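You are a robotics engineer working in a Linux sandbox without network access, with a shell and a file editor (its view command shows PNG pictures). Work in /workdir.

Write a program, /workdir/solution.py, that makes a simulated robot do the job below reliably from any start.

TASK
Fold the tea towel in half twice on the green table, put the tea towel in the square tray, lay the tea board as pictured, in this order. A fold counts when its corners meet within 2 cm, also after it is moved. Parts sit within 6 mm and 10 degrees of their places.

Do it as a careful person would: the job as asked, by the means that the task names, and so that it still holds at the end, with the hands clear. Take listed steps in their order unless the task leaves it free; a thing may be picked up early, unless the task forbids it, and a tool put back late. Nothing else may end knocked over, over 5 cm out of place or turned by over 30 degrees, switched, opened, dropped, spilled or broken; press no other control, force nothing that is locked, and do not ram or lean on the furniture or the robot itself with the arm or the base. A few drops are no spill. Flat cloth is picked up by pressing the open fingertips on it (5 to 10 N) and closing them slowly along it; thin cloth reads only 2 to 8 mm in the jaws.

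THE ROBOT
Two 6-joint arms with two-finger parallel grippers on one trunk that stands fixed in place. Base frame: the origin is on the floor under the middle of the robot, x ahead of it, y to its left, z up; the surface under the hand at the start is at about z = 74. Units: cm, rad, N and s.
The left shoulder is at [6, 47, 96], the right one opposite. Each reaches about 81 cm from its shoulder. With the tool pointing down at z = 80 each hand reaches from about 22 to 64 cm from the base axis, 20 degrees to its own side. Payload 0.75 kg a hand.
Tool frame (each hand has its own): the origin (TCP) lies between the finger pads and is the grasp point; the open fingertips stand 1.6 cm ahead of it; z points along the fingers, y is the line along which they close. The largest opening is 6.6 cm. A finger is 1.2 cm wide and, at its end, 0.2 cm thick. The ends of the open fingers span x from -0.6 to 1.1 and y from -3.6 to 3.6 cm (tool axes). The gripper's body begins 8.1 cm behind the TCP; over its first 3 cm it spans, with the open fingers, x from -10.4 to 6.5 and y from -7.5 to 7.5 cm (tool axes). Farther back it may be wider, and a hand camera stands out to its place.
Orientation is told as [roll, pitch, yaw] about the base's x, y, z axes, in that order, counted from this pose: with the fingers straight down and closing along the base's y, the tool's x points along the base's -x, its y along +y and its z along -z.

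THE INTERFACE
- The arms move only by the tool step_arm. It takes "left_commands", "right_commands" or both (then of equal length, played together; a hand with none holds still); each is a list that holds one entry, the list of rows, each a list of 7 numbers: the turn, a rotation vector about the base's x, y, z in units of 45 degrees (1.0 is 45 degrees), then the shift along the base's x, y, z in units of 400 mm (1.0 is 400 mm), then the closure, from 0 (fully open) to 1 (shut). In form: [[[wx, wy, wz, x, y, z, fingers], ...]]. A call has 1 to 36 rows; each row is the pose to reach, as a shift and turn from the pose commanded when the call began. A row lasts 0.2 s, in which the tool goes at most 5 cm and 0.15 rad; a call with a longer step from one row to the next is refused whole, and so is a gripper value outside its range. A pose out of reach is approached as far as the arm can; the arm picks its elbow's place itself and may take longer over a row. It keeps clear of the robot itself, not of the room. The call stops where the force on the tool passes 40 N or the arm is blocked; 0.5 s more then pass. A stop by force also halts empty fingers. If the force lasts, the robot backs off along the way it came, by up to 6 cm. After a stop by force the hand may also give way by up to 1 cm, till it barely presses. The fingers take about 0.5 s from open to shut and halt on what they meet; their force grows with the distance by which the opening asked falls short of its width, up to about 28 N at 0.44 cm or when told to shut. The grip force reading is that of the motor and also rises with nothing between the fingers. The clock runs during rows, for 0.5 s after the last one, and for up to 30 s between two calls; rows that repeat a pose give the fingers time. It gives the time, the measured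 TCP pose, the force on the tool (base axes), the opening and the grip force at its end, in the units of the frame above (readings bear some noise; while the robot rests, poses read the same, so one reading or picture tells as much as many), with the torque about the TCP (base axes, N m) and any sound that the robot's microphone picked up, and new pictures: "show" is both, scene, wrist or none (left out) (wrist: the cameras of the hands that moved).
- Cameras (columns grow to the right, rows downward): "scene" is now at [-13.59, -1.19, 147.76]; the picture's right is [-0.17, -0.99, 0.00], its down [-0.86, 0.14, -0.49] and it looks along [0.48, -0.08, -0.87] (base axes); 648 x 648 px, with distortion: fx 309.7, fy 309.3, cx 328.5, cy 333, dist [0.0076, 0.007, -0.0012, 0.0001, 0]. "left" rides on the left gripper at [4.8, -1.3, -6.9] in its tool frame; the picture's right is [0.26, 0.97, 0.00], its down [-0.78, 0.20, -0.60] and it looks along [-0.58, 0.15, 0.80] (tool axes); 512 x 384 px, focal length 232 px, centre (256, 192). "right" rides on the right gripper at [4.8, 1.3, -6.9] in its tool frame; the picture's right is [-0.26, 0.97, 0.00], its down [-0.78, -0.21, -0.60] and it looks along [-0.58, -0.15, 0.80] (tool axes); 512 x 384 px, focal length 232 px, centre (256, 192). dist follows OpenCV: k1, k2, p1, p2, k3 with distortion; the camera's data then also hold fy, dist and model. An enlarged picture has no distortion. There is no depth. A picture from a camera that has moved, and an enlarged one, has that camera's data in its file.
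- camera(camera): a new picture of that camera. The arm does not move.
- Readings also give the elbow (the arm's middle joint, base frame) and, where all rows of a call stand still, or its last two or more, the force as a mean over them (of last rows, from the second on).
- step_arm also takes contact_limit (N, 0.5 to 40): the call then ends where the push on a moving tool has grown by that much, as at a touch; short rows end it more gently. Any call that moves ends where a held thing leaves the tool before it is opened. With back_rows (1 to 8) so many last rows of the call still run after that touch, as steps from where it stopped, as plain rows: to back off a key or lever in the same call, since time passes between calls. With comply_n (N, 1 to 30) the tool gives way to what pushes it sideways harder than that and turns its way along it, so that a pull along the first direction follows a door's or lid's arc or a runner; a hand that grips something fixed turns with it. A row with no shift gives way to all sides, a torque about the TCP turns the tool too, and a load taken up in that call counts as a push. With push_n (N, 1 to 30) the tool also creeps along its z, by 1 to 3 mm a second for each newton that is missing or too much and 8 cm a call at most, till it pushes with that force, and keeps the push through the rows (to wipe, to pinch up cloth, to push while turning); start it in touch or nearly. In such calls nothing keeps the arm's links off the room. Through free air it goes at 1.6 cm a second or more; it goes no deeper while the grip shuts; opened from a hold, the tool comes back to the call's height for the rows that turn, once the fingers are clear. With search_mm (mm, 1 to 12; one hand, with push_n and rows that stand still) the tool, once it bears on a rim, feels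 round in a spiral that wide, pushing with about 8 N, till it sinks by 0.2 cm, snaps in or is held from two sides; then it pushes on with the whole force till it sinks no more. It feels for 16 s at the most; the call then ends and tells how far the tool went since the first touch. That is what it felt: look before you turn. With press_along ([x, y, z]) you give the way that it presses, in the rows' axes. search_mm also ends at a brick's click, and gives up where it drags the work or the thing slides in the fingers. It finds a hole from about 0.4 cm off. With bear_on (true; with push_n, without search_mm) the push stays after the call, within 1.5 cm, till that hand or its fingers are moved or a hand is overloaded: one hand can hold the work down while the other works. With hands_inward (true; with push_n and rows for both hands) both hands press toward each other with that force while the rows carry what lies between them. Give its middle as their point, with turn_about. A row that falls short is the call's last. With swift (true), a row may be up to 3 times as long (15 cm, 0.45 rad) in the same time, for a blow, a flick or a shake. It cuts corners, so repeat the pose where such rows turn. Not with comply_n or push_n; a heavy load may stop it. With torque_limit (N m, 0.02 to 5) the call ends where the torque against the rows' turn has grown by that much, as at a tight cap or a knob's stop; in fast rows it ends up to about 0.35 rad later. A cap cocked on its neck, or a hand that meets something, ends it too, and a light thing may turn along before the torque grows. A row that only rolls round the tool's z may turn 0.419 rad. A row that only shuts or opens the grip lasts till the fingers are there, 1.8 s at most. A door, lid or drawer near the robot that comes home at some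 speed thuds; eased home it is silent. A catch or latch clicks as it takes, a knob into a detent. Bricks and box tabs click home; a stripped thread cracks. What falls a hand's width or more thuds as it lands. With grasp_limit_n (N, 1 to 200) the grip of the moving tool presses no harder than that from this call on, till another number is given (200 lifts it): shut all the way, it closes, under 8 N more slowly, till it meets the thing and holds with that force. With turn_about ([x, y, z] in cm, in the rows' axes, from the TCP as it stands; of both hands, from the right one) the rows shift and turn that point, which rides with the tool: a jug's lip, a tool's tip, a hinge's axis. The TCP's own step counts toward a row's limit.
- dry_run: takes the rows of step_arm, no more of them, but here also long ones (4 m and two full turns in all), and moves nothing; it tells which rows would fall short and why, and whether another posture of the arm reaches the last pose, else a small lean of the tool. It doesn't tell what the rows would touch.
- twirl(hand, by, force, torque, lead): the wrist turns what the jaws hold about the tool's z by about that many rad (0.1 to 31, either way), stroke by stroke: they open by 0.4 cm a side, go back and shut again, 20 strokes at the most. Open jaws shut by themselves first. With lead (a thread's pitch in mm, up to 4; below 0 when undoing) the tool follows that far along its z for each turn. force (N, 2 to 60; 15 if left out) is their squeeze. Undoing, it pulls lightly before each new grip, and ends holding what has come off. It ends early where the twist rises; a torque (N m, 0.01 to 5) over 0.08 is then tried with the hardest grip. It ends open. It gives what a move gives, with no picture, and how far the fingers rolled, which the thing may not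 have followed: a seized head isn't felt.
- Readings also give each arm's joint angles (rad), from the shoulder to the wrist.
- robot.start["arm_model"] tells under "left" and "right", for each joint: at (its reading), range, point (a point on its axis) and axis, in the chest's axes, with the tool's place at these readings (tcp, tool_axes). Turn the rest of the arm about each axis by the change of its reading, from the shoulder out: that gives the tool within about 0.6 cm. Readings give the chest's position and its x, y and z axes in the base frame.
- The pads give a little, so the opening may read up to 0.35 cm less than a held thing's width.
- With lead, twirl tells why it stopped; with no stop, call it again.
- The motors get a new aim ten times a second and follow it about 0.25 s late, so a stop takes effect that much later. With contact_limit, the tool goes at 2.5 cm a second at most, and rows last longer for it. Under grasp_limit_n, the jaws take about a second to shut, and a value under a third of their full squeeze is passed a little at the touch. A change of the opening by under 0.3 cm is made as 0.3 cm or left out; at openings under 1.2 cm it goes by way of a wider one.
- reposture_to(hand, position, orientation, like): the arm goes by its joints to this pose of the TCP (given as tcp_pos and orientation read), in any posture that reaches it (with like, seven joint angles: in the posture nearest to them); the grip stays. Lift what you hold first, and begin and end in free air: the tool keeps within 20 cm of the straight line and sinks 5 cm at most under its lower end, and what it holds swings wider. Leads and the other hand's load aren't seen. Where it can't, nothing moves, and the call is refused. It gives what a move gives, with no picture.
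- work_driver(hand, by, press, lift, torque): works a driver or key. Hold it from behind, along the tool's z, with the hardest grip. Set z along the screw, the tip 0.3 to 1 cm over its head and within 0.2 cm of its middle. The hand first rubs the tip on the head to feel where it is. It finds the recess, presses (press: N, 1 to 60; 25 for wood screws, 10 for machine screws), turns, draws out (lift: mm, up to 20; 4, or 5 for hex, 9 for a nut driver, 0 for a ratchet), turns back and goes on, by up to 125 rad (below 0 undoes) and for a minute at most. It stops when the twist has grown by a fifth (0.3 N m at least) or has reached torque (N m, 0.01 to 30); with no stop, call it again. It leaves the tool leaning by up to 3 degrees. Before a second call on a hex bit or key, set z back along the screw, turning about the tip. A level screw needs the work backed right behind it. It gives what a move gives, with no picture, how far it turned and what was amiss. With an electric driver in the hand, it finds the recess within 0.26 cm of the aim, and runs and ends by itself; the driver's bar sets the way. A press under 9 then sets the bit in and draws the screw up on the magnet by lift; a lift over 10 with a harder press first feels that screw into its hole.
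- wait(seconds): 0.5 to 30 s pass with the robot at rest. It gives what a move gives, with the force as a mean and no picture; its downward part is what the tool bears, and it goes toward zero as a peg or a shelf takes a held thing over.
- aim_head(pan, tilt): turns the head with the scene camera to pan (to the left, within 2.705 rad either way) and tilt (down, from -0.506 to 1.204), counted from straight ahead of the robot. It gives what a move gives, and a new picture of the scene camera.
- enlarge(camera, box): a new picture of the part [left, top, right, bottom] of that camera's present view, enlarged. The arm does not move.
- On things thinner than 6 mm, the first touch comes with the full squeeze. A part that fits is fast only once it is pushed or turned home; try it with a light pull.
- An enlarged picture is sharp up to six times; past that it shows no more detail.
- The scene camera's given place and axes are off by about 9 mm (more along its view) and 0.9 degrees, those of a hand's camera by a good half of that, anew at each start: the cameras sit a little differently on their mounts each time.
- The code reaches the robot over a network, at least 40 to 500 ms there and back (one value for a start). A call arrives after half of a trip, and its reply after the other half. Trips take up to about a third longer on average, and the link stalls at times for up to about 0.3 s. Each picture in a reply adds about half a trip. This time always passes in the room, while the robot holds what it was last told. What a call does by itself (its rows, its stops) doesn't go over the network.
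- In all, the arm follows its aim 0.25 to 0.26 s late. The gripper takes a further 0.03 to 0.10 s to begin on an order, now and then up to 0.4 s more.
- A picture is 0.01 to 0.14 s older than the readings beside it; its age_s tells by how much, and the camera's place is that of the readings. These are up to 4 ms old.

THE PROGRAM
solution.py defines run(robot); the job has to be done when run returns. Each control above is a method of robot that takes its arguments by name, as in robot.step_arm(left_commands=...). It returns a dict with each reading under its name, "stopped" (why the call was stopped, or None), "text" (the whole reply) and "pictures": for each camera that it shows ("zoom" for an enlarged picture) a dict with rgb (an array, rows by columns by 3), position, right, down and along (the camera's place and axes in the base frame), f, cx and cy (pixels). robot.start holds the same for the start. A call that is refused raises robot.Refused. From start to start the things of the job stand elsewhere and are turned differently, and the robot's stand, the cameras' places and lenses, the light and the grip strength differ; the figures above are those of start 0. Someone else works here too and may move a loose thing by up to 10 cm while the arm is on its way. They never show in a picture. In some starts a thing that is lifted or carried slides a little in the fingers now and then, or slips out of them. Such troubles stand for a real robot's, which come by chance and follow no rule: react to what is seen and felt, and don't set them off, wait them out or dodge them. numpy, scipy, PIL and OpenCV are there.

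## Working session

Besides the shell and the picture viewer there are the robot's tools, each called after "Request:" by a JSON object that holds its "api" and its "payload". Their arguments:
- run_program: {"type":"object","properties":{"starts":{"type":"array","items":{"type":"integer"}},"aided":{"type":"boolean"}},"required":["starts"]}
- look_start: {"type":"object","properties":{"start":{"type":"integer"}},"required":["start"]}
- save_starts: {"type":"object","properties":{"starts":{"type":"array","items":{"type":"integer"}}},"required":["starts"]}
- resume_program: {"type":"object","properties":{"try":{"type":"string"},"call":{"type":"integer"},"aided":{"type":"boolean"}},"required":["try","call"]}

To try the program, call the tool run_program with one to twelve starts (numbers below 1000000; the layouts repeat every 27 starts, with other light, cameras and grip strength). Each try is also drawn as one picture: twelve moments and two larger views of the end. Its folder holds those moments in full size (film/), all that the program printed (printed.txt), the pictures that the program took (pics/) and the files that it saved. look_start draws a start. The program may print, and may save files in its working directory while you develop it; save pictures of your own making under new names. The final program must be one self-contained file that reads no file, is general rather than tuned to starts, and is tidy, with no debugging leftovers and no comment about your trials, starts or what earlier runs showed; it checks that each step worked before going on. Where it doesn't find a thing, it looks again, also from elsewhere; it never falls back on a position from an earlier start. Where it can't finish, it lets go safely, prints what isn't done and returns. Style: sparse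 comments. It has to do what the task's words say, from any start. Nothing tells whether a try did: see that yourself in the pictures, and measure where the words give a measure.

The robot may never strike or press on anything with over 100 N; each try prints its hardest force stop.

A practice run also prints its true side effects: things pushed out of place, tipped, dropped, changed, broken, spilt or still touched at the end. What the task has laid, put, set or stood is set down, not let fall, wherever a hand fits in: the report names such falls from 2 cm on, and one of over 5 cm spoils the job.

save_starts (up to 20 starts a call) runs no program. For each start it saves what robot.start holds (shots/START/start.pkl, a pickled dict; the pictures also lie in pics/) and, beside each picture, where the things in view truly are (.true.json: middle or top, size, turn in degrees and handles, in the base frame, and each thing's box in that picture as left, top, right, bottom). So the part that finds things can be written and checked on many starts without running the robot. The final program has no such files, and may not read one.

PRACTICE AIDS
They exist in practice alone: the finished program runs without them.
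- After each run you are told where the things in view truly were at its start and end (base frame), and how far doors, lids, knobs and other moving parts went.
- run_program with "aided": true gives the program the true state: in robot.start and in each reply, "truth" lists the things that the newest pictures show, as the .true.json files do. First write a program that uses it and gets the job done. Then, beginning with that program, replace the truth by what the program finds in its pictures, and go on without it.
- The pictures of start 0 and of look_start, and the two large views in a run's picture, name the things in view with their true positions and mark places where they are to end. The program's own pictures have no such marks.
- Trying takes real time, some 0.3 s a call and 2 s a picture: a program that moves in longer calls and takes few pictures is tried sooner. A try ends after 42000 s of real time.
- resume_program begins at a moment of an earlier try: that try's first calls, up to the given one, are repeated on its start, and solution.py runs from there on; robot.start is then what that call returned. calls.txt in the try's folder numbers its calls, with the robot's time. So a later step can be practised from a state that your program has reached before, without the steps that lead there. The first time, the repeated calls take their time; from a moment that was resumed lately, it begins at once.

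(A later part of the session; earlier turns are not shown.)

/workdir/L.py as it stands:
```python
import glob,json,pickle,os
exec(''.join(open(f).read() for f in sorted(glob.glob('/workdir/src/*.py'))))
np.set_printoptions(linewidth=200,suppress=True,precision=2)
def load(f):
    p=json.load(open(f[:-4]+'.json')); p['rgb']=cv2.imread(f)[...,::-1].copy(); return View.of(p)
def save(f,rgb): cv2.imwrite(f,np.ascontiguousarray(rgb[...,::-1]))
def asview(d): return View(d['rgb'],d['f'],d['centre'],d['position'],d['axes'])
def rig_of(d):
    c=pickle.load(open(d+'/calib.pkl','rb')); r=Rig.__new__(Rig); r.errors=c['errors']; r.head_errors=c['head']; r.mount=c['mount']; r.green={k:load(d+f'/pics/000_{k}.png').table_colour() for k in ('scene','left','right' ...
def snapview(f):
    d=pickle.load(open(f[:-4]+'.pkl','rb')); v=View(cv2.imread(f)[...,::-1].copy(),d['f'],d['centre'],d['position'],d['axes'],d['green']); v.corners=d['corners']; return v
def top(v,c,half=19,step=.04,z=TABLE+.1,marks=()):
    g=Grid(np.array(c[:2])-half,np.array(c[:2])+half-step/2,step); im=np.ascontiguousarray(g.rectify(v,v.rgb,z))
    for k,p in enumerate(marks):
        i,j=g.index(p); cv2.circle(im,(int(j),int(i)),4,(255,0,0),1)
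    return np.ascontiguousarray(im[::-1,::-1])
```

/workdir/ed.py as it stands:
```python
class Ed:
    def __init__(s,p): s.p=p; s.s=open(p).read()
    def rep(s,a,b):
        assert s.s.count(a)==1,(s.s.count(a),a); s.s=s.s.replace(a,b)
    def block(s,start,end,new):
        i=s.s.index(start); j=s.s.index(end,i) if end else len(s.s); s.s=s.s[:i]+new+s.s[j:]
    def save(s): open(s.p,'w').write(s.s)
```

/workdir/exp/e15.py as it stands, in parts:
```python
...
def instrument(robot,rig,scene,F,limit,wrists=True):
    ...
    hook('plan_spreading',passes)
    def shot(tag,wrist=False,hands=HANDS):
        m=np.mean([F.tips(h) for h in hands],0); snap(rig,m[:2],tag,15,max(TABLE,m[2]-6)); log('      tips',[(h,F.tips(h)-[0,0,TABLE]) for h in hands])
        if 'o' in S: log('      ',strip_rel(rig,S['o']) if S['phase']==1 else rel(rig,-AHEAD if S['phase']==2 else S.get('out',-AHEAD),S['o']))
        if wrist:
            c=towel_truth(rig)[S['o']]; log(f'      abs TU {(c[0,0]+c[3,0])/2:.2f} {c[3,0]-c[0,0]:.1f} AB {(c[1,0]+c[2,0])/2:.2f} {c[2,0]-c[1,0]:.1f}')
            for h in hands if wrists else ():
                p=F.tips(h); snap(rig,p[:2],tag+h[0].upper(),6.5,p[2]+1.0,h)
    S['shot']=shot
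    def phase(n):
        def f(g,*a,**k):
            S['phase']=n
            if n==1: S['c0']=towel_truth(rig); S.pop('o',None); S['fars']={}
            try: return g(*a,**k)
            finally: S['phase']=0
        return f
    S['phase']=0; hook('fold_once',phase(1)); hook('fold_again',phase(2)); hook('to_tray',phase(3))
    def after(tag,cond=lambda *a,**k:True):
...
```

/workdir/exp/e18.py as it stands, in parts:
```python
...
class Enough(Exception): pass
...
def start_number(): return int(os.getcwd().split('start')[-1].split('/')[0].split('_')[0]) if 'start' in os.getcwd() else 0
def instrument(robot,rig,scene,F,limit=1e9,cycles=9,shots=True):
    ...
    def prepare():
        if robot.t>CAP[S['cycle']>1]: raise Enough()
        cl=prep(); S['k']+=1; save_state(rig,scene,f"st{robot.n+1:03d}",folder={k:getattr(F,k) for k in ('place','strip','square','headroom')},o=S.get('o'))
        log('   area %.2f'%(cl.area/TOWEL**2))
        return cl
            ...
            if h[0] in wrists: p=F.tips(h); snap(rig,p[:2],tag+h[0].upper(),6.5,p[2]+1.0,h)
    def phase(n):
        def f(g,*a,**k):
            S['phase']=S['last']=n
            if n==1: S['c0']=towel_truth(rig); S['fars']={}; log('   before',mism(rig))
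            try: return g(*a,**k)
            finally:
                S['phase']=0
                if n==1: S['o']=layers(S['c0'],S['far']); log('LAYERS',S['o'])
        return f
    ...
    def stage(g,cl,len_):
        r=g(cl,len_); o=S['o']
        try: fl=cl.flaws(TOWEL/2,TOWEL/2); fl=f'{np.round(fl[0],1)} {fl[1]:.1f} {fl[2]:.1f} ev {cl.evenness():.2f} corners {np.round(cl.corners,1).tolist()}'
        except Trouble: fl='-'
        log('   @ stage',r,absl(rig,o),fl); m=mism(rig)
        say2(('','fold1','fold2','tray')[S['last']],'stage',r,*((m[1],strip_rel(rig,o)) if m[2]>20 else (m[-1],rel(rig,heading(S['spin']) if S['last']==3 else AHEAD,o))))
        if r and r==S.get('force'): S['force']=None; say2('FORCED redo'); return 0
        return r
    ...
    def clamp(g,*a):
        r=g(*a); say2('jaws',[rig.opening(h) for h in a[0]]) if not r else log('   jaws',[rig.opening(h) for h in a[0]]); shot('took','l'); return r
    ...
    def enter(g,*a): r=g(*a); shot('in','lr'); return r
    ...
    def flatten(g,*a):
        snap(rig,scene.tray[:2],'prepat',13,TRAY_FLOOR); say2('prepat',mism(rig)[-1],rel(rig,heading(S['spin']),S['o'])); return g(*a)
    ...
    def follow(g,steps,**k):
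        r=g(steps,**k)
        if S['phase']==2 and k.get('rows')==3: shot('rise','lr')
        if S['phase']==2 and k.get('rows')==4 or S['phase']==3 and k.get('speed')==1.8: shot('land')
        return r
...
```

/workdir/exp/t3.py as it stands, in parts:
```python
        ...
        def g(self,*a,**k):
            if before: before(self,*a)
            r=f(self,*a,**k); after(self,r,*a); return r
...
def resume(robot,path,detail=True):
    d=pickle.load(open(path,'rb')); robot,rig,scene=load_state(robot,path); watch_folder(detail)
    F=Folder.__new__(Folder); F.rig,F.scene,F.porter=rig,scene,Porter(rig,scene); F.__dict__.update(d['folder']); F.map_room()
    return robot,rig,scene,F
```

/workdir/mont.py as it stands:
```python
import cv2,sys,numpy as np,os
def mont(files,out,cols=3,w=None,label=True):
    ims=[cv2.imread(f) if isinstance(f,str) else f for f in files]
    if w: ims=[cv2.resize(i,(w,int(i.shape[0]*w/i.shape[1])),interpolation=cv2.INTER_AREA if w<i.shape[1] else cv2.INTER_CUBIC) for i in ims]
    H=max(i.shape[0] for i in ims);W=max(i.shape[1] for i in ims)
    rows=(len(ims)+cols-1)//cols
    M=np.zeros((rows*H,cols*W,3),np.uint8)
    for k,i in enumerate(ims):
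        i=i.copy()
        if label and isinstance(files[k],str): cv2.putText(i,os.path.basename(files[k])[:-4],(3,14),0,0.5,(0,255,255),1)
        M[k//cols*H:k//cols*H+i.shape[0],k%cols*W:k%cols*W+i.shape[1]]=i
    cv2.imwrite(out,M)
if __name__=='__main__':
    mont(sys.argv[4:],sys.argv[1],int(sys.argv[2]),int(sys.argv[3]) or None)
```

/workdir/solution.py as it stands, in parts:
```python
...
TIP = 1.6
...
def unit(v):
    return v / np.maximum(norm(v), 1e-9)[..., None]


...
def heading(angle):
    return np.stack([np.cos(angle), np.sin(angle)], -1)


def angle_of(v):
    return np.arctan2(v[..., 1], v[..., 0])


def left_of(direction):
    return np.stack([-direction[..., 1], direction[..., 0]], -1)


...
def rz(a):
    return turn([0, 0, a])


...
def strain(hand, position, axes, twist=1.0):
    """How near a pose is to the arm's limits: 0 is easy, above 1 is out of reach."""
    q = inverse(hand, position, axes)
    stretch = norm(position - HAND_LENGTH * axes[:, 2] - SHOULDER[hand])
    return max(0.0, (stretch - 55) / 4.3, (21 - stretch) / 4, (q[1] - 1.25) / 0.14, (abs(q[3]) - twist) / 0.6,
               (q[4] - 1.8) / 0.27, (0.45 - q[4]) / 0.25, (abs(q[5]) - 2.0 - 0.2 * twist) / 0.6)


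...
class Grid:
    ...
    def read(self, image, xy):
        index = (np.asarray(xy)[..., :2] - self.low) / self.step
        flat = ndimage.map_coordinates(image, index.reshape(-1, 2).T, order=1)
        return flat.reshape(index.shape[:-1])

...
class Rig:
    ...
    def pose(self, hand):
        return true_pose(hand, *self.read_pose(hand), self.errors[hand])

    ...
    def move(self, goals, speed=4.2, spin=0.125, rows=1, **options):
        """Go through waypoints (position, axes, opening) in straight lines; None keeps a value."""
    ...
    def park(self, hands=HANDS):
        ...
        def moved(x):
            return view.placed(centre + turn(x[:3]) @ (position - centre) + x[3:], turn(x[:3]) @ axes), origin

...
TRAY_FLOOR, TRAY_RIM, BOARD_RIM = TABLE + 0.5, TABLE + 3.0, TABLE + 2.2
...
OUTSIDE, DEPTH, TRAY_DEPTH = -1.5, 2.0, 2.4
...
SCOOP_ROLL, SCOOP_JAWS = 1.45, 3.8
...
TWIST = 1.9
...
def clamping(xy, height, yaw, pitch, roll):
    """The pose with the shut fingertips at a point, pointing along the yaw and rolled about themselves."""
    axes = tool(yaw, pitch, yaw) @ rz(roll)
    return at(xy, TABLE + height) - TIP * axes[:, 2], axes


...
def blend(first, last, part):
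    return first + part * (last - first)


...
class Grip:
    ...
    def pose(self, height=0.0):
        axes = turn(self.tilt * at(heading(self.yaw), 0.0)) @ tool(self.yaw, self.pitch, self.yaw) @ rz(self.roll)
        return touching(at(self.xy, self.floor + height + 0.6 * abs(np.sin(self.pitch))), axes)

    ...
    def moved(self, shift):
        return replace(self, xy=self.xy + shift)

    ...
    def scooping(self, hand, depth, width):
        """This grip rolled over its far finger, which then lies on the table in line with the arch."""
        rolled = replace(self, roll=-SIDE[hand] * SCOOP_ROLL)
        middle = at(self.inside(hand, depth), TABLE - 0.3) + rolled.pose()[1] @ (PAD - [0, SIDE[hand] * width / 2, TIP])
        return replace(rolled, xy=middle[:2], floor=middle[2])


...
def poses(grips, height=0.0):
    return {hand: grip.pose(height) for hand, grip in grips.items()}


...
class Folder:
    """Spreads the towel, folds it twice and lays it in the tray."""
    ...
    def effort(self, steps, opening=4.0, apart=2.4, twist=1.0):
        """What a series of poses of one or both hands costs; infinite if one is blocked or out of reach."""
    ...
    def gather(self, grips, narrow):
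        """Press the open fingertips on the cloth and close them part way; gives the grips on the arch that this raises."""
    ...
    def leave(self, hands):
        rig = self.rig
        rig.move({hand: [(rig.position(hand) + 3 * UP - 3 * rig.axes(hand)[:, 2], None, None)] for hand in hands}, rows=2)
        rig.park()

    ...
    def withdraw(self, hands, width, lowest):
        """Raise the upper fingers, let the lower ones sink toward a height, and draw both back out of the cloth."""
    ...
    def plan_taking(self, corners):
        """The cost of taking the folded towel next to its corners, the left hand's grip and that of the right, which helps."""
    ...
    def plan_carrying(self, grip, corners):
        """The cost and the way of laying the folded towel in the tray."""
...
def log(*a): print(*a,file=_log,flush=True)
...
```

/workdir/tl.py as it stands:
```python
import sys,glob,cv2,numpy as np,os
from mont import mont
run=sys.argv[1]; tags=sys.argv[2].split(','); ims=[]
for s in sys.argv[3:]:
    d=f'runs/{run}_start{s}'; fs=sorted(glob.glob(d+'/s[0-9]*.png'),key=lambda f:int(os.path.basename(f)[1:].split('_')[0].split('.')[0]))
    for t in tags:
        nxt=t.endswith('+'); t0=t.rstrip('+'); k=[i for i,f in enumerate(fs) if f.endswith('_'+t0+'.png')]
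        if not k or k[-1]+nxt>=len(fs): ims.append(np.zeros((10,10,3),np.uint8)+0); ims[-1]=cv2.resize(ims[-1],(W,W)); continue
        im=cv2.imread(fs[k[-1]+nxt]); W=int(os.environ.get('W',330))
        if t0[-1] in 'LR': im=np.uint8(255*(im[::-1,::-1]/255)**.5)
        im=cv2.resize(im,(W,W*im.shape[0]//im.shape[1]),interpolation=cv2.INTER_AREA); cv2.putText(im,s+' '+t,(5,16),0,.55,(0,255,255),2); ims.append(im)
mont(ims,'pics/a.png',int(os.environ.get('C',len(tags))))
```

```bash
cd /workdir && cat > exp/w3.py <<'E'
MOM={123:('089',255),121:('089',265),120:('089',236),130:('089',287)}
def carrying(self, grip, start, middle, spin, aside, stroke):
    def step(xy, height, yaw):
        roll=-SCOOP_ROLL+UNROLL*np.interp(height,ROLLH,[0,1])
        ways = [clamping(xy, height, yaw, pitch, roll) for pitch in np.arange(*np.minimum([0.5 + 0.05 * height, 0.5 + 0.1 * height], [0.75, 1.35]), 0.05)]
        return {"left": min(ways, key=lambda pose: max(strain("left", *pose, TWIST), 0.5))}
    trailing = heading(angle_of(middle - start) + spin + aside+ASIDE)
    end = self.scene.tray[:2] - rz(spin)[:2, :2] @ (middle - start) + rz(grip.yaw + spin)[:2, :2] @ ENDOFF
    lift = [step(blend(start, middle, part), height, grip.yaw) for part, height in ((0.1, 3), (0.7, 10), (1.0, 21))]
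    way = (stroke, stroke, stroke, 0.68 * stroke, 0.45 * stroke, 0.21 * stroke, 1.4, 0)
    return lift, [step(end + back * trailing, height, grip.yaw + spin) for back, height in zip(way, HEIGHTS)]
def to_tray(self, cloth, attempt):
    S=self.S; rig=self.rig
    left, right = cloth.end(1)
    corners = np.array([*cloth.corners[:2], right, left])
    cost, grip, helper = self.plan_taking(corners)
    ahead = left_of(unit(right - left))
    cost, way = self.plan_carrying(grip.moved(RUN*ahead), corners)
    if SPIN is not None: way=(way[0],SPIN,*way[2:]); S['spin']=SPIN
    arch = self.gather({"right": helper}, 4.6)
    if not arch:
        return self.leave(["right"])
    entry = grip.moved(((arch["right"].xy - helper.xy) @ ahead) * ahead)
    inside = self.enter({"left":entry}, {"left": IN_DEPTH})
    end=grip.moved(RUN*ahead)
    if inside and RUN:
        rig.move({"left":[(*g.scooping("left", d, SLIDE_JAWS).pose(0.3), SLIDE_JAWS) for g,d in ((entry,IN_DEPTH),(end,TRAY_DEPTH))]}, rows=4, speed=0.8); S['shot']('slid','l')
    self.follow([poses(arch, 4)], rows=3)
    start = inside and self.clamp({"left":end}, TRAY_DEPTH, 0.325)
    if not start:
        return self.withdraw(["left"], SCOOP_JAWS, TRAY_FLOOR + 0.5)
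    self.rig.park(["right"])
    lift, lay = self.carrying(end, start["left"], *way)
    log('   effort',self.effort(lift+lay,1.4,twist=TWIST))
    self.follow(lift + lay[:2], speed=2.2, spin=0.09); S['shot']('hang','l')
    if SPLIT: self.follow(lay[2:5], speed=1.81); S['shot']('mid'); lay=lay[3:]
    self.follow(lay[2:], speed=1.8)
    position, axes = self.rig.pose("left")
    self.withdraw(["left"], SCOOP_JAWS, TRAY_FLOOR + 0.5)
    return self.flatten((position + TIP * axes[:, 2])[:2], unit(axes[:2, 2]))
Folder.to_tray=to_tray; Folder.carrying=carrying
def run(robot):
    s=start_number(); r,st=MOM[s]; exec(open('/workdir/var.txt').read(),globals()); path=f'/workdir/runs/{r}_start{s}/st{st}.pkl'
    log(open('/workdir/var.txt').read())
    robot,rig,scene,F=resume(robot,path,False)
    S=F.S=instrument(robot,rig,scene,F); S['o']=pickle.load(open(path,'rb'))['folder'].get('o') or pickle.load(open(path,'rb')).get('o'); S['last']=2
    cl=F.prepare(); n=0
    for k in range(STEPS):
        st=F.stage(cl,1.3)
        if st in (0,3): break
        n+=1; (F.fold_again if st==1 else F.to_tray)(cl,n); cl=F.prepare()
    else: F.stage(cl,1.3)
E
python - <<'E'
from ed import Ed
e=Ed('exp/e18.py'); e.rep("    def phase(n):","    S['shot']=shot\n    def phase(n):"); e.save()
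E
cat > var.txt <<'E'
STEPS=2; RUN=2.3; IN_DEPTH=1.8; TRAY_DEPTH=2.0; SLIDE_JAWS=3.0; UNROLL=0.5; ROLLH=[3,10]; ASIDE=0.0; ENDOFF=[1.5,-0.8]; SPIN=None; SPLIT=True
HEIGHTS=(21, 21, 16, 12, 8.8, 5.3, 3.0, 1.5)
E
grep -n "def save_state" -A22 exp/*.py L.py | head -70; cat build.sh; ./build.sh exp/t3.py exp/e18.py exp/w3.py; python names.py solution.py
```

```text
exp/dev.py:87:def save_state(rig,scene,name='state',**kw):
exp/dev.py-88-    d=dict(rig={k:v for k,v in rig.__dict__.items() if k not in("robot","reading","lens","move")},lens={k:dict(rgb=v.rgb,f=v.f,centre=v.centre,position=v.position,axes=v.axes) for k,v in rig.lens.items()},
exp/dev.py-89-      scene={k:v for k,v in scene.__dict__.items() if k not in('rig','view','loose','laid')},loose=[(KINDS.index(t.kind),t.foot,t.yaw,t.proof) for t in scene.loose],laid=[(KINDS.index(t.kind),t.foot,t.yaw,t.proof) for t in scene.laid],gauge=rig.robot.gauge,n=rig.robot.n,**kw)
exp/dev.py-90-    rig.reading=rig.robot.wait(seconds=0.5); d['n']=rig.robot.n
exp/dev.py-91-    pickle.dump(d,open(name+'.pkl','wb')); log('STATE',name,'call',rig.robot.n,'t',rig.robot.t)
exp/dev.py-92-def load_state(robot,path):
exp/dev.py-93-    d=pickle.load(open(path,'rb')); robot=Spy(robot); robot.n=d['n']; robot.gauge=d['gauge']
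exp/dev.py-94-    rig=Rig.__new__(Rig); rig.__dict__.update(d['rig']); rig.robot=robot; rig.reading=robot.start; rig.lens={k:View(**v) for k,v in d['lens'].items()}
exp/dev.py-95-    scene=Scene.__new__(Scene); scene.__dict__.update(d['scene']); scene.rig=rig
exp/dev.py-96-    scene.loose,scene.laid=[[Thing(KINDS[k],f,y,p) for k,f,y,p in d[n]] for n in('loose','laid')]
exp/dev.py-97-    return robot,rig,scene
exp/dev.py-98-def towel_truth(rig):
exp/dev.py-99-    t=rig.robot.truth['tea towel']; return np.array(t['own_corners'])-at(rig.robot.gauge,0.)
exp/dev.py-100-def snap(rig,c,tag='',margin=21,z=TABLE,cam='scene'):
exp/dev.py-101-    v=rig.look(cam,at(c,z),margin); t=rig.robot.truth.get('tea towel',{})
exp/dev.py-102-    cv2.imwrite(f's{rig.robot.n:03d}_{tag}.png',v.rgb[...,::-1]); pickle.dump(dict(f=v.f,centre=v.centre,position=v.position,axes=v.axes,green=v.green,corners=towel_truth(rig)),open(f's{rig.robot.n:03d}_{tag}.pkl','wb'))
exp/dev.py-103-    log(f'#{rig.robot.n} t={rig.robot.t} rt={time.time()-_t0:.0f} SNAP {tag}',np.round(towel_truth(rig),1).tolist(),'open',t.get('lies_open'),'top',t.get('top_z'),'jaws',[rig.opening(h) for h in HANDS]); return v
#!/bin/bash
# build.sh            -> final; build.sh exp/eN.py -> with dev hooks
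cd /workdir
if [ -z "$1" ]; then cat src/*.py > solution.py; else cat src/*.py exp/dev.py "$@" > solution.py; fi
python3 -c "import ast;ast.parse(open('solution.py').read())"
undefined ASIDE in carrying
undefined ENDOFF in carrying
undefined HEIGHTS in carrying
undefined UNROLL in step
undefined ROLLH in step
undefined RUN in to_tray
undefined SPIN in to_tray
undefined IN_DEPTH in to_tray
undefined SPLIT in to_tray
undefined SLIDE_JAWS in to_tray
undefined STEPS in run
unused defs ['board_only', 'run', 'say', 'watch_porter']
unused globals ['board_only', 'run', 'say', 'sys', 'watch_porter']
unknown attrs ['__dict__']
```

Request:
{"api": "resume_program", "payload": {"try": "089_start123", "call": 255, "aided": true}}

```text
start 123: the program ran to its end; ended at 495 s after 59 calls; force stops 0; side effects: none; picture: runs/090_start123/film.png
truly, at the start (base frame, cm): tea towel middle [53.9, 1.4, 75.6], its own corners [[49.8, 7.5, 74.1], [52.6, -0.2, 74.1], [60.7, -12.5, 74.1], [58.5, 7.0, 74.1]], 32% lying open; green table top [58.8, 25.0, 74.0], turned 90.0 degrees; basket top [57.9, 32.9, 74.5], turned -98.0 degrees; bamboo tea board middle [43.8, -33.5, 75.1], turned -90.0 degrees; cup stand middle [51.4, 11.5, 74.6], turned -5.0 degrees; celadon cup middle [28.3, 35.5, 76.0], turned 162.0 degrees; cup stand middle [32.1, 7.1, 74.6], turned -8.0 degrees; celadon cup middle [39.3, -8.8, 76.0], turned -81.0 degrees; cup stand middle [29.0, 22.3, 74.6], turned -177.0 degrees; celadon cup middle [39.7, 26.7, 76.0], turned -110.0 degrees; small clay pot middle [70.7, -37.6, 76.8], turned 138.0 degrees; steel infuser middle [66.6, -17.3, 75.8], turned -67.0 degrees; clay lid middle [49.2, -12.5, 75.5], turned -69.0 degrees; square tray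 middle [57.9, 32.9, 75.5], turned -98.0 degrees; thumb nut middle [35.8, 48.0, 74.5], turned -90.0 degrees; thumb nut middle [30.8, 48.0, 74.5], turned -90.0 degrees
truly, at the end (base frame, cm): tea towel middle [58.6, 33.2, 75.0], its own corners [[57.8, 42.3, 75.1], [58.0, 42.0, 74.6], [58.7, 42.7, 74.6], [58.0, 42.7, 75.0]], 26% lying open; green table top [58.8, 25.0, 74.0], turned 90.0 degrees; basket top [57.9, 32.9, 74.5], turned -98.0 degrees; bamboo tea board middle [43.8, -33.5, 75.1], turned -90.0 degrees; cup stand middle [43.4, 41.7, 74.6], turned 26.0 degrees; celadon cup middle [28.3, 35.5, 76.0], turned 162.0 degrees; cup stand middle [37.3, 23.4, 74.6], turned 12.0 degrees; celadon cup middle [63.4, -40.4, 76.0], turned -121.0 degrees; cup stand middle [29.0, 22.3, 74.6], turned -177.0 degrees; celadon cup middle [39.8, 34.2, 76.0], turned -99.0 degrees; small clay pot middle [70.7, -37.6, 76.8], turned 138.0 degrees; steel infuser middle [66.6, -17.3, 75.8], turned -67.0 degrees; clay lid middle [63.5, -29.4, 75.5], turned -89.0 degrees; thumb nut middle [30.8, 48.0, 74.5], turned -90.0 degrees; thumb nut middle [35.8, 48.0, 74.5], turned -90.0 degrees; thumb nut middle [30.8, 53.0, 74.5], turned -90.0 degrees
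fold2 stage 2 1.1 A(-0.5,-0.1,z0.7) T(-0.1,0.3,z0.6) U(0.4,-0.1,z0.2) B(0.4,-0.2,z0.1) top 1.5
prepat 1.6 A(-0.3,0.1,z2.1) T(0.0,0.3,z1.5) U(0.3,-0.2,z0.6) B(-0.0,-0.2,z0.6) top 3.0
tray stage 3 1.1 A(-0.3,0.2,z1.1) T(0.2,0.3,z1.0) U(0.5,-0.3,z0.6) B(-0.4,-0.1,z0.6) top 3.0
```

```bash
cd /workdir; grep -vE "SNAP|STATE" runs/090_start123/log.txt | cut -c1-200; W=440 C=4 python tl.py 090 tinL,tslidL,ttookL,thangL,thang,tmid,tland,prepat 123
```

```text
STEPS=2; RUN=2.3; IN_DEPTH=1.8; TRAY_DEPTH=2.0; SLIDE_JAWS=3.0; UNROLL=0.5; ROLLH=[3,10]; ASIDE=0.0; ENDOFF=[1.5,-0.8]; SPIN=None; SPLIT=True
HEIGHTS=(21, 21, 16, 12, 8.8, 5.3, 3.0, 1.5)

   area 0.26
   @ stage 2 A(56.5,5.6,z0.7) T(56.9,6.0,z0.6) U(57.4,5.6,z0.2) B(57.4,5.5,z0.1) [ 0.2 -0.4  0.1  0.3] 0.6 0.5 ev 0.80 corners [[42.9, 6.4], [43.1, -8.0], [56.9, -8.5], [57.5, 5.8]]
>>> fold2 stage 2 1.1 A(-0.5,-0.1,z0.7) T(-0.1,0.3,z0.6) U(0.4,-0.1,z0.2) B(0.4,-0.2,z0.1) top 1.5
   taking 1.1 [[42.9, 6.4], [43.1, -8.0], [57.1, -8.6], [57.4, 6.3]]
   carrying 1.3 0.75 -1.59 [ 1.02  0.   18.  ]
      press [-0.   -0.14  0.73]
      press [-0.32  0.18  0.53]
      press [-0.44  0.25  0.5 ]
   @ tin jaws 3.77 tips [51.8  2.9  1.7] A(55.5,6.0,z2.1) T(55.9,6.4,z1.8) U(56.7,6.1,z1.2) B(56.3,6.1,z0.1)
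   @ tslid jaws 2.89 tips [53.7  3.2  1.2] A(56.1,5.6,z2.4) T(56.6,5.9,z2.2) U(56.6,6.0,z0.5) B(56.9,5.9,z0.4)
   jaws [0.49]
   @ ttook jaws 0.49 tips [54.   4.   0.5] A(57.3,5.8,z2.9) T(57.7,6.3,z2.5) U(58.2,6.1,z1.3) B(57.7,6.2,z0.1)
   effort 0.49887158507680845
   @ thang jaws 0.39 tips [64.1 21.3 20.1] A(65.3,23.5,z23.7) T(65.3,24.3,z23.5) U(65.9,24.8,z22.4) B(65.6,25.1,z20.4)
   @ tmid jaws 0.36 tips [59.9 30.   9.4] A(60.5,33.1,z12.4) T(60.6,33.7,z12.2) U(61.2,34.0,z11.1) B(61.0,34.0,z8.9)
   @ tland jaws 0.39 tips [57.2 37.2  1.9] A(58.4,40.5,z4.6) T(58.1,41.1,z4.5) U(58.0,41.5,z3.2) B(57.6,41.2,z1.1)
>>> prepat 1.6 A(-0.3,0.1,z2.1) T(0.0,0.3,z1.5) U(0.3,-0.2,z0.6) B(-0.0,-0.2,z0.6) top 3.0
   slide [('left', array([57.2 , 38.17]), np.float64(0.0), array([0.54, 0.84]))]
      press [-0.44  0.08  0.45]
#261-308 t=490.1 rt=2042 to_tray  1 -> None
   area 0.24
   @ stage 3 A(58.0,42.5,z1.1) T(58.2,42.9,z1.0) U(58.9,42.9,z0.6) B(58.2,42.2,z0.6) [-0.3 -0.4 -0.3 -0. ] 0.8 0.9 ev 0.64 corners [[58.7, 43.5], [49.4, 33.1], [59.1, 23.2], [68.7, 33.4]]
>>> tray stage 3 1.1 A(-0.3,0.2,z1.1) T(0.2,0.3,z1.0) U(0.5,-0.3,z0.6) B(-0.4,-0.1,z0.6) top 3.0
```

View /workdir/pics/a.png

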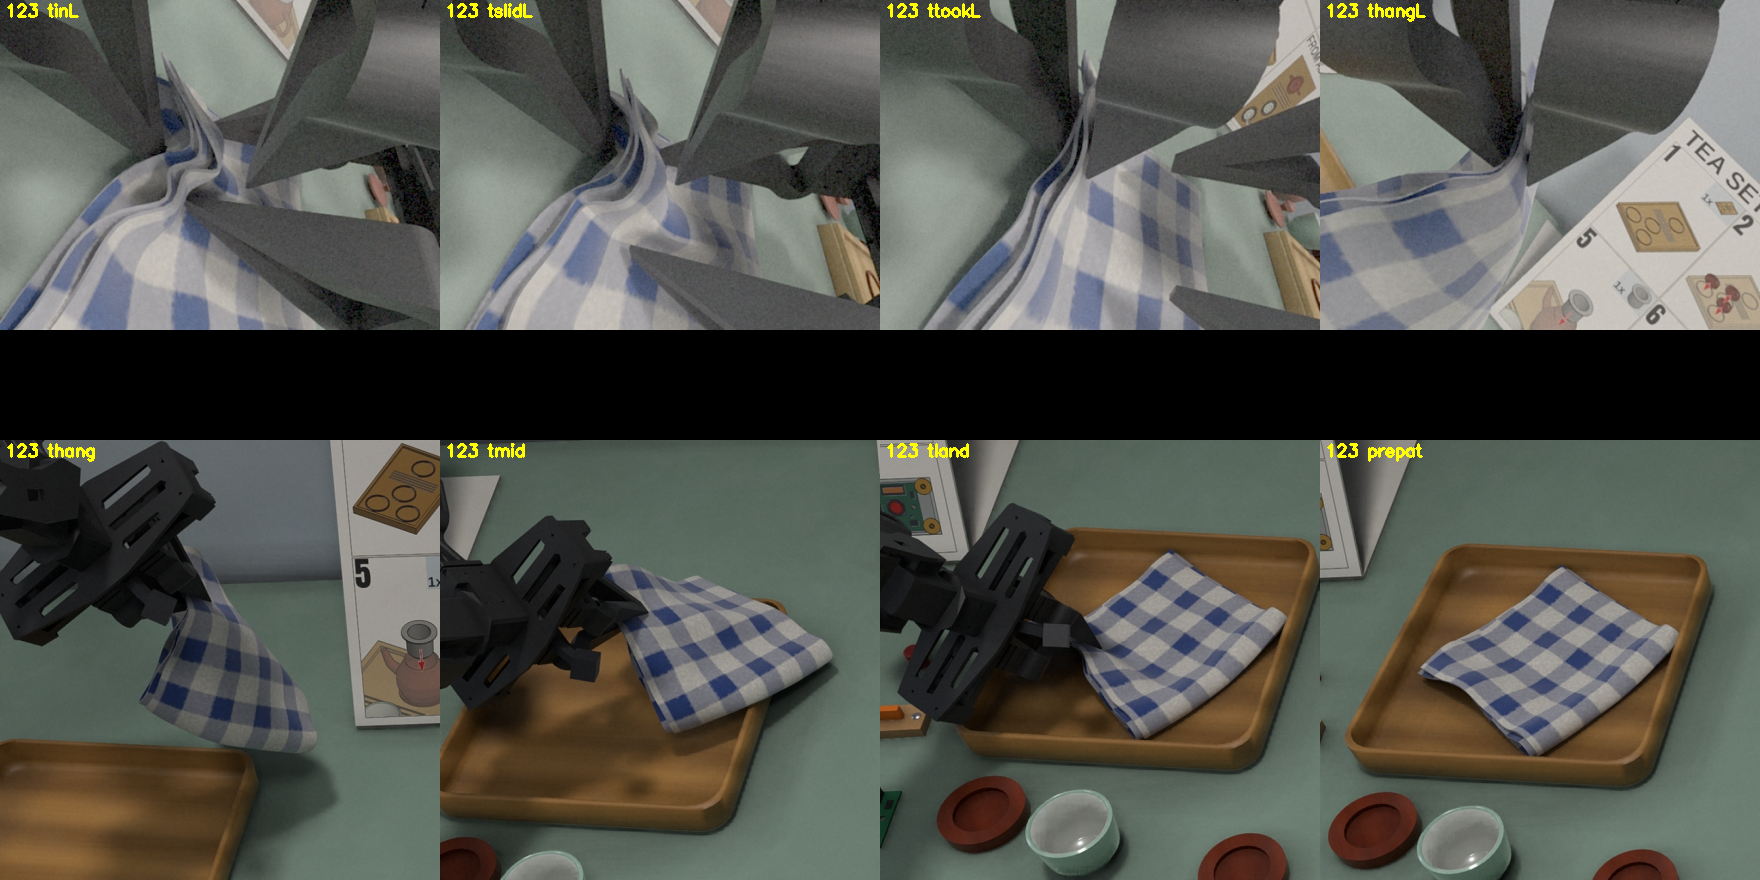

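```bash
cd /workdir && cat > var.txt <<'E'
STEPS=1; RUN=2.3; IN_DEPTH=1.8; TRAY_DEPTH=2.0; SLIDE_JAWS=3.0; UNROLL=0.5; ROLLH=[3,10]; ASIDE=0.0; ENDOFF=[1.5,-0.8]; SPIN=None; SPLIT=False
HEIGHTS=(21, 21, 16, 12, 8.8, 5.3, 3.0, 1.5)
_k=int(os.getcwd().split('runs/')[-1][:3]) if 'runs/' in os.getcwd() else 0
_v={91:'SPIN=1.6; RUN=2.7', 92:'SPIN=0.4; UNROLL=0.0; RUN=2.7'}.get(_k,''); exec(_v); print(os.getcwd(),_v)
E
sed -n 1,30p exp/dev.py | grep -n "log\|getcwd"; head -c 300 runs/090_start123/printed.txt
```

```text
5:_log=open('log.txt','w'); _t0=time.time()
6:def log(*a): print(*a,file=_log,flush=True)
17:            if r.get('stopped'): log('   [call',s.n,'stopped]',r['stopped'][:90])
22:    log(f'#{rig.robot.n} t={rig.robot.t} rt={time.time()-_t0:.0f}',tag,h,p,lean_and_yaw(h,p,R),'F',l[h+'_ft_force'],'open',l[h+'_opening'],l[h+'_grip_force'])
25:    b,m=_adj(rig,s,b); log('adjust',b,[c[0][0] for c in s],m); return b,m
fold2 stage 2 1.1 A(-0.5,-0.1,z0.7) T(-0.1,0.3,z0.6) U(0.4,-0.1,z0.2) B(0.4,-0.2,z0.1) top 1.5
prepat 1.6 A(-0.3,0.1,z2.1) T(0.0,0.3,z1.5) U(0.3,-0.2,z0.6) B(-0.0,-0.2,z0.6) top 3.0
tray stage 3 1.1 A(-0.3,0.2,z1.1) T(0.2,0.3,z1.0) U(0.5,-0.3,z0.6) B(-0.4,-0.1,z0.6) top 3.0
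```

Request:
{"api": "resume_program", "payload": {"try": "089_start123", "call": 255, "aided": true}}

```text
start 123: the program ran to its end; ended at 501 s after 63 calls; force stops 0; side effects: none; picture: runs/091_start123/film.png
truly, at the start (base frame, cm): tea towel middle [53.9, 1.4, 75.6], its own corners [[49.8, 7.5, 74.1], [52.6, -0.2, 74.1], [60.7, -12.5, 74.1], [58.5, 7.0, 74.1]], 32% lying open; green table top [58.8, 25.0, 74.0], turned 90.0 degrees; basket top [57.9, 32.9, 74.5], turned -98.0 degrees; bamboo tea board middle [43.8, -33.5, 75.1], turned -90.0 degrees; cup stand middle [51.4, 11.5, 74.6], turned -5.0 degrees; celadon cup middle [28.3, 35.5, 76.0], turned 162.0 degrees; cup stand middle [32.1, 7.1, 74.6], turned -8.0 degrees; celadon cup middle [39.3, -8.8, 76.0], turned -81.0 degrees; cup stand middle [29.0, 22.3, 74.6], turned -177.0 degrees; celadon cup middle [39.7, 26.7, 76.0], turned -110.0 degrees; small clay pot middle [70.7, -37.6, 76.8], turned 138.0 degrees; steel infuser middle [66.6, -17.3, 75.8], turned -67.0 degrees; clay lid middle [49.2, -12.5, 75.5], turned -69.0 degrees; square tray middle [57.9, 32.9, 75.5], turned -98.0 degrees; thumb nut middle [35.8, 48.0, 74.5], turned -90.0 degrees; thumb nut middle [30.8, 48.0, 74.5], turned -90.0 degrees
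truly, at the end (base frame, cm): tea towel middle [65.7, 28.7, 76.0], its own corners [[60.7, 35.9, 75.0], [60.9, 36.4, 74.6], [59.7, 35.3, 74.7], [60.5, 36.1, 74.8]], 23% lying open; green table top [58.8, 25.0, 74.0], turned 90.0 degrees; basket top [57.9, 32.9, 74.5], turned -98.0 degrees; bamboo tea board middle [43.8, -33.5, 75.1], turned -90.0 degrees; cup stand middle [43.4, 41.7, 74.6], turned 26.0 degrees; celadon cup middle [28.3, 35.5, 76.0], turned 162.0 degrees; cup stand middle [37.3, 23.4, 74.6], turned 12.0 degrees; celadon cup middle [63.4, -40.4, 76.0], turned -121.0 degrees; cup stand middle [29.0, 22.3, 74.6], turned -177.0 degrees; celadon cup middle [39.8, 34.2, 76.0], turned -99.0 degrees; small clay pot middle [70.7, -37.6, 76.8], turned 138.0 degrees; steel infuser middle [66.6, -17.3, 75.8], turned -67.0 degrees; clay lid middle [63.5, -29.4, 75.5], turned -89.0 degrees; thumb nut middle [30.8, 48.0, 74.5], turned -90.0 degrees; thumb nut middle [35.8, 48.0, 74.5], turned -90.0 degrees; thumb nut middle [30.8, 53.0, 74.5], turned -90.0 degrees
/workdir/runs/091_start123 SPIN=1.6; RUN=2.7
fold2 stage 2 1.1 A(-0.5,-0.1,z0.7) T(-0.1,0.3,z0.6) U(0.4,-0.1,z0.2) B(0.4,-0.2,z0.1) top 1.5
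prepat 1.6 A(-0.2,-0.2,z1.0) T(0.1,-0.1,z0.7) U(-0.5,0.7,z0.7) B(0.5,-0.4,z0.6) top 4.5
tray stage 0 1.6 A(-0.0,-0.2,z1.0) T(0.2,-0.1,z0.8) U(-0.6,0.8,z0.7) B(0.5,-0.5,z0.6) top 4.3
```

Request:
{"api": "resume_program", "payload": {"try": "089_start123", "call": 255, "aided": true}}

```text
start 123: the program ran to its end; ended at 492 s after 57 calls; force stops 0; side effects: none; picture: runs/092_start123/film.png
truly, at the start (base frame, cm): tea towel middle [53.9, 1.4, 75.6], its own corners [[49.8, 7.5, 74.1], [52.6, -0.2, 74.1], [60.7, -12.5, 74.1], [58.5, 7.0, 74.1]], 32% lying open; green table top [58.8, 25.0, 74.0], turned 90.0 degrees; basket top [57.9, 32.9, 74.5], turned -98.0 degrees; bamboo tea board middle [43.8, -33.5, 75.1], turned -90.0 degrees; cup stand middle [51.4, 11.5, 74.6], turned -5.0 degrees; celadon cup middle [28.3, 35.5, 76.0], turned 162.0 degrees; cup stand middle [32.1, 7.1, 74.6], turned -8.0 degrees; celadon cup middle [39.3, -8.8, 76.0], turned -81.0 degrees; cup stand middle [29.0, 22.3, 74.6], turned -177.0 degrees; celadon cup middle [39.7, 26.7, 76.0], turned -110.0 degrees; small clay pot middle [70.7, -37.6, 76.8], turned 138.0 degrees; steel infuser middle [66.6, -17.3, 75.8], turned -67.0 degrees; clay lid middle [49.2, -12.5, 75.5], turned -69.0 degrees; square tray middle [57.9, 32.9, 75.5], turned -98.0 degrees; thumb nut middle [35.8, 48.0, 74.5], turned -90.0 degrees; thumb nut middle [30.8, 48.0, 74.5], turned -90.0 degrees
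truly, at the end (base frame, cm): tea towel middle [58.1, 31.2, 75.7], its own corners [[63.3, 41.0, 74.8], [62.4, 22.3, 76.9], [64.6, 39.9, 74.6], [63.8, 41.0, 74.7]], 27% lying open; basket top [57.9, 32.9, 74.5], turned -98.0 degrees; bamboo tea board middle [43.8, -33.5, 75.1], turned -90.0 degrees; cup stand middle [43.4, 41.7, 74.6], turned 26.0 degrees; celadon cup middle [28.3, 35.5, 76.0], turned 162.0 degrees; cup stand middle [37.3, 23.4, 74.6], turned 12.0 degrees; celadon cup middle [63.4, -40.4, 76.0], turned -121.0 degrees; cup stand middle [29.0, 22.3, 74.6], turned -177.0 degrees; celadon cup middle [39.8, 34.2, 76.0], turned -99.0 degrees; small clay pot middle [70.7, -37.6, 76.8], turned 138.0 degrees; steel infuser middle [66.6, -17.3, 75.8], turned -67.0 degrees; clay lid middle [63.5, -29.4, 75.5], turned -89.0 degrees; thumb nut middle [30.8, 48.0, 74.5], turned -90.0 degrees; thumb nut middle [35.8, 48.0, 74.5], turned -90.0 degrees; thumb nut middle [30.8, 53.0, 74.5], turned -90.0 degrees; thumb nut middle [35.8, 53.0, 74.5], turned -90.0 degrees
/workdir/runs/092_start123 SPIN=0.4; UNROLL=0.0; RUN=2.7
fold2 stage 2 1.1 A(-0.5,-0.1,z0.7) T(-0.1,0.3,z0.6) U(0.4,-0.1,z0.2) B(0.4,-0.2,z0.1) top 1.5
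prepat 18.8 A(1.5,4.8,z0.9) T(1.9,4.6,z0.7) U(2.3,3.2,z0.6) B(-5.7,-12.5,z3.0) top 5.3
tray stage 0 18.9 A(1.7,4.6,z0.8) T(2.2,4.5,z0.7) U(2.5,3.1,z0.6) B(-6.4,-12.2,z2.9) top 5.2
```

```bash
cd /workdir; for r in 091 092; do grep -vE "SNAP|STATE|^HEIGHTS|^STEPS|^_|^$" runs/${r}_start123/log.txt | cut -c1-200; done; W=370 C=5 python tl.py 091 tslidL,ttookL,thang,tland,prepat 123; cp pics/a.png pics/b.png;  W=370 C=5 python tl.py 092 tslidL,ttookL,thang,tland,prepat 123; python -c "
import cv2,numpy as np
cv2.imwrite('pics/a.png',np.vstack([cv2.imread('pics/b.png'),cv2.imread('pics/a.png')]))"
```

```text
   area 0.26
   @ stage 2 A(56.5,5.6,z0.7) T(56.9,6.0,z0.6) U(57.4,5.6,z0.2) B(57.4,5.5,z0.1) [ 0.1 -0.3  0.1  0.2] 0.6 0.5 ev 0.79 corners [[43.0, 6.4], [43.0, -8.0], [57.0, -8.5], [57.4, 5.9]]
>>> fold2 stage 2 1.1 A(-0.5,-0.1,z0.7) T(-0.1,0.3,z0.6) U(0.4,-0.1,z0.2) B(0.4,-0.2,z0.1) top 1.5
   taking 1.1 [[43.0, 6.4], [43.0, -8.0], [57.1, -8.6], [57.3, 6.3]]
   carrying 1.3 0.75 -1.58 [ 1.02  0.   18.  ]
      press [-0.1  -0.22  0.74]
      press [-0.4   0.26  0.52]
      press [-0.62  0.29  0.5 ]
      press [-0.38  0.08  0.51]
   @ tin jaws 3.8 tips [51.8  3.1  1.5] A(56.4,5.7,z2.0) T(56.5,6.2,z1.7) U(56.6,6.2,z0.6) B(56.3,6.1,z0.1)
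   @ tslid jaws 2.96 tips [54.   3.2  1.3] A(56.6,5.3,z2.6) T(56.8,5.7,z2.5) U(57.0,5.6,z1.6) B(56.7,5.6,z0.4)
   jaws [0.47]
   @ ttook jaws 0.47 tips [54.4  4.   0.7] A(56.9,5.6,z2.9) T(57.1,6.0,z2.9) U(57.4,6.1,z1.8) B(56.9,5.8,z0.1)
   effort inf
   @ thang jaws 0.39 tips [69.5 25.8 20.6] A(69.1,27.4,z23.7) T(68.9,27.6,z23.8) U(69.2,28.1,z23.5) B(69.2,28.5,z20.6)
   @ tland jaws 0.39 tips [62.6 30.7  9.9] A(61.6,32.5,z12.6) T(61.4,32.7,z12.7) U(61.8,33.2,z12.4) B(62.2,33.4,z9.6)
>>> prepat 1.6 A(-0.2,-0.2,z1.0) T(0.1,-0.1,z0.7) U(-0.5,0.7,z0.7) B(0.5,-0.4,z0.6) top 4.5
   slide [('left', array([62.1 , 31.54]), np.float64(0.21), array([-0.01,  1.  ]))]
      press [-0.4   0.11  0.51]
#261-312 t=496.0 rt=704 to_tray  1 -> None
   area 0.22
   @ stage 0 A(60.9,36.1,z1.0) T(60.7,36.3,z0.8) U(59.9,35.5,z0.7) B(61.1,36.6,z0.6) [-2.2 -1.6  0.6 -1.8] 2.6 0.2 ev 0.53 corners [[60.3, 36.1], [58.9, 24.1], [71.3, 22.0], [72.7, 36.8]]
>>> tray stage 0 1.6 A(-0.0,-0.2,z1.0) T(0.2,-0.1,z0.8) U(-0.6,0.8,z0.7) B(0.5,-0.5,z0.6) top 4.3
   area 0.26
   @ stage 2 A(56.5,5.6,z0.7) T(56.9,6.0,z0.6) U(57.4,5.6,z0.2) B(57.4,5.5,z0.1) [ 0.1 -0.3  0.1  0.2] 0.6 0.5 ev 0.80 corners [[43.0, 6.4], [43.0, -8.0], [57.0, -8.5], [57.4, 5.9]]
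>>> fold2 stage 2 1.1 A(-0.5,-0.1,z0.7) T(-0.1,0.3,z0.6) U(0.4,-0.1,z0.2) B(0.4,-0.2,z0.1) top 1.5
   taking 1.1 [[43.0, 6.4], [43.0, -8.0], [57.1, -8.6], [57.3, 6.3]]
   carrying 1.3 0.75 -1.58 [ 1.02  0.   18.  ]
      press [-0.16 -0.09  0.73]
      press [-0.26  0.36  0.53]
      press [-0.2   0.19  0.51]
   @ tin jaws 3.77 tips [51.6  3.   1.5] A(56.4,5.7,z1.8) T(56.5,6.2,z1.5) U(56.5,6.1,z0.2) B(56.7,6.0,z0.1)
   @ tslid jaws 2.96 tips [54.1  3.1  1.4] A(56.6,5.4,z2.0) T(56.9,5.7,z1.9) U(57.3,5.6,z1.0) B(57.8,5.2,z0.1)
   jaws [0.36]
   @ ttook jaws 0.36 tips [54.4  3.9  0.7] A(57.4,5.6,z2.6) T(57.8,5.5,z2.3) U(58.0,5.4,z1.1) B(58.8,5.2,z0.1)
   effort inf
   @ thang jaws 0.31 tips [54.8 20.9 20.4] A(57.2,23.0,z22.8) T(57.6,23.2,z22.5) U(57.3,23.8,z20.9) B(60.8,21.8,z2.0)
   @ tland jaws 0.34 tips [60.1 37.8  2. ] A(62.6,40.0,z4.3) T(63.0,40.0,z4.1) U(63.6,39.7,z2.9) B(62.5,22.4,z3.1)
>>> prepat 18.8 A(1.5,4.8,z0.9) T(1.9,4.6,z0.7) U(2.3,3.2,z0.6) B(-5.7,-12.5,z3.0) top 5.3
   slide [('left', array([60.68, 38.53]), np.float64(0.0), array([0.92, 0.4 ]))]
      press [-0.67  0.18  0.33]
#261-306 t=487.1 rt=452 to_tray  1 -> None
   area 0.25
   @ stage 0 A(63.5,41.2,z0.8) T(64.0,41.2,z0.7) U(64.8,40.1,z0.6) B(62.6,22.5,z2.9) [-0.4 -1.1  7.7  0.4] 3.8 6.6 ev 0.03 corners [[56.3, 40.8], [50.8, 28.1], [62.2, 21.6], [70.8, 41.7]]
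>>> tray stage 0 18.9 A(1.7,4.6,z0.8) T(2.2,4.5,z0.7) U(2.5,3.1,z0.6) B(-6.4,-12.2,z2.9) top 5.2
```

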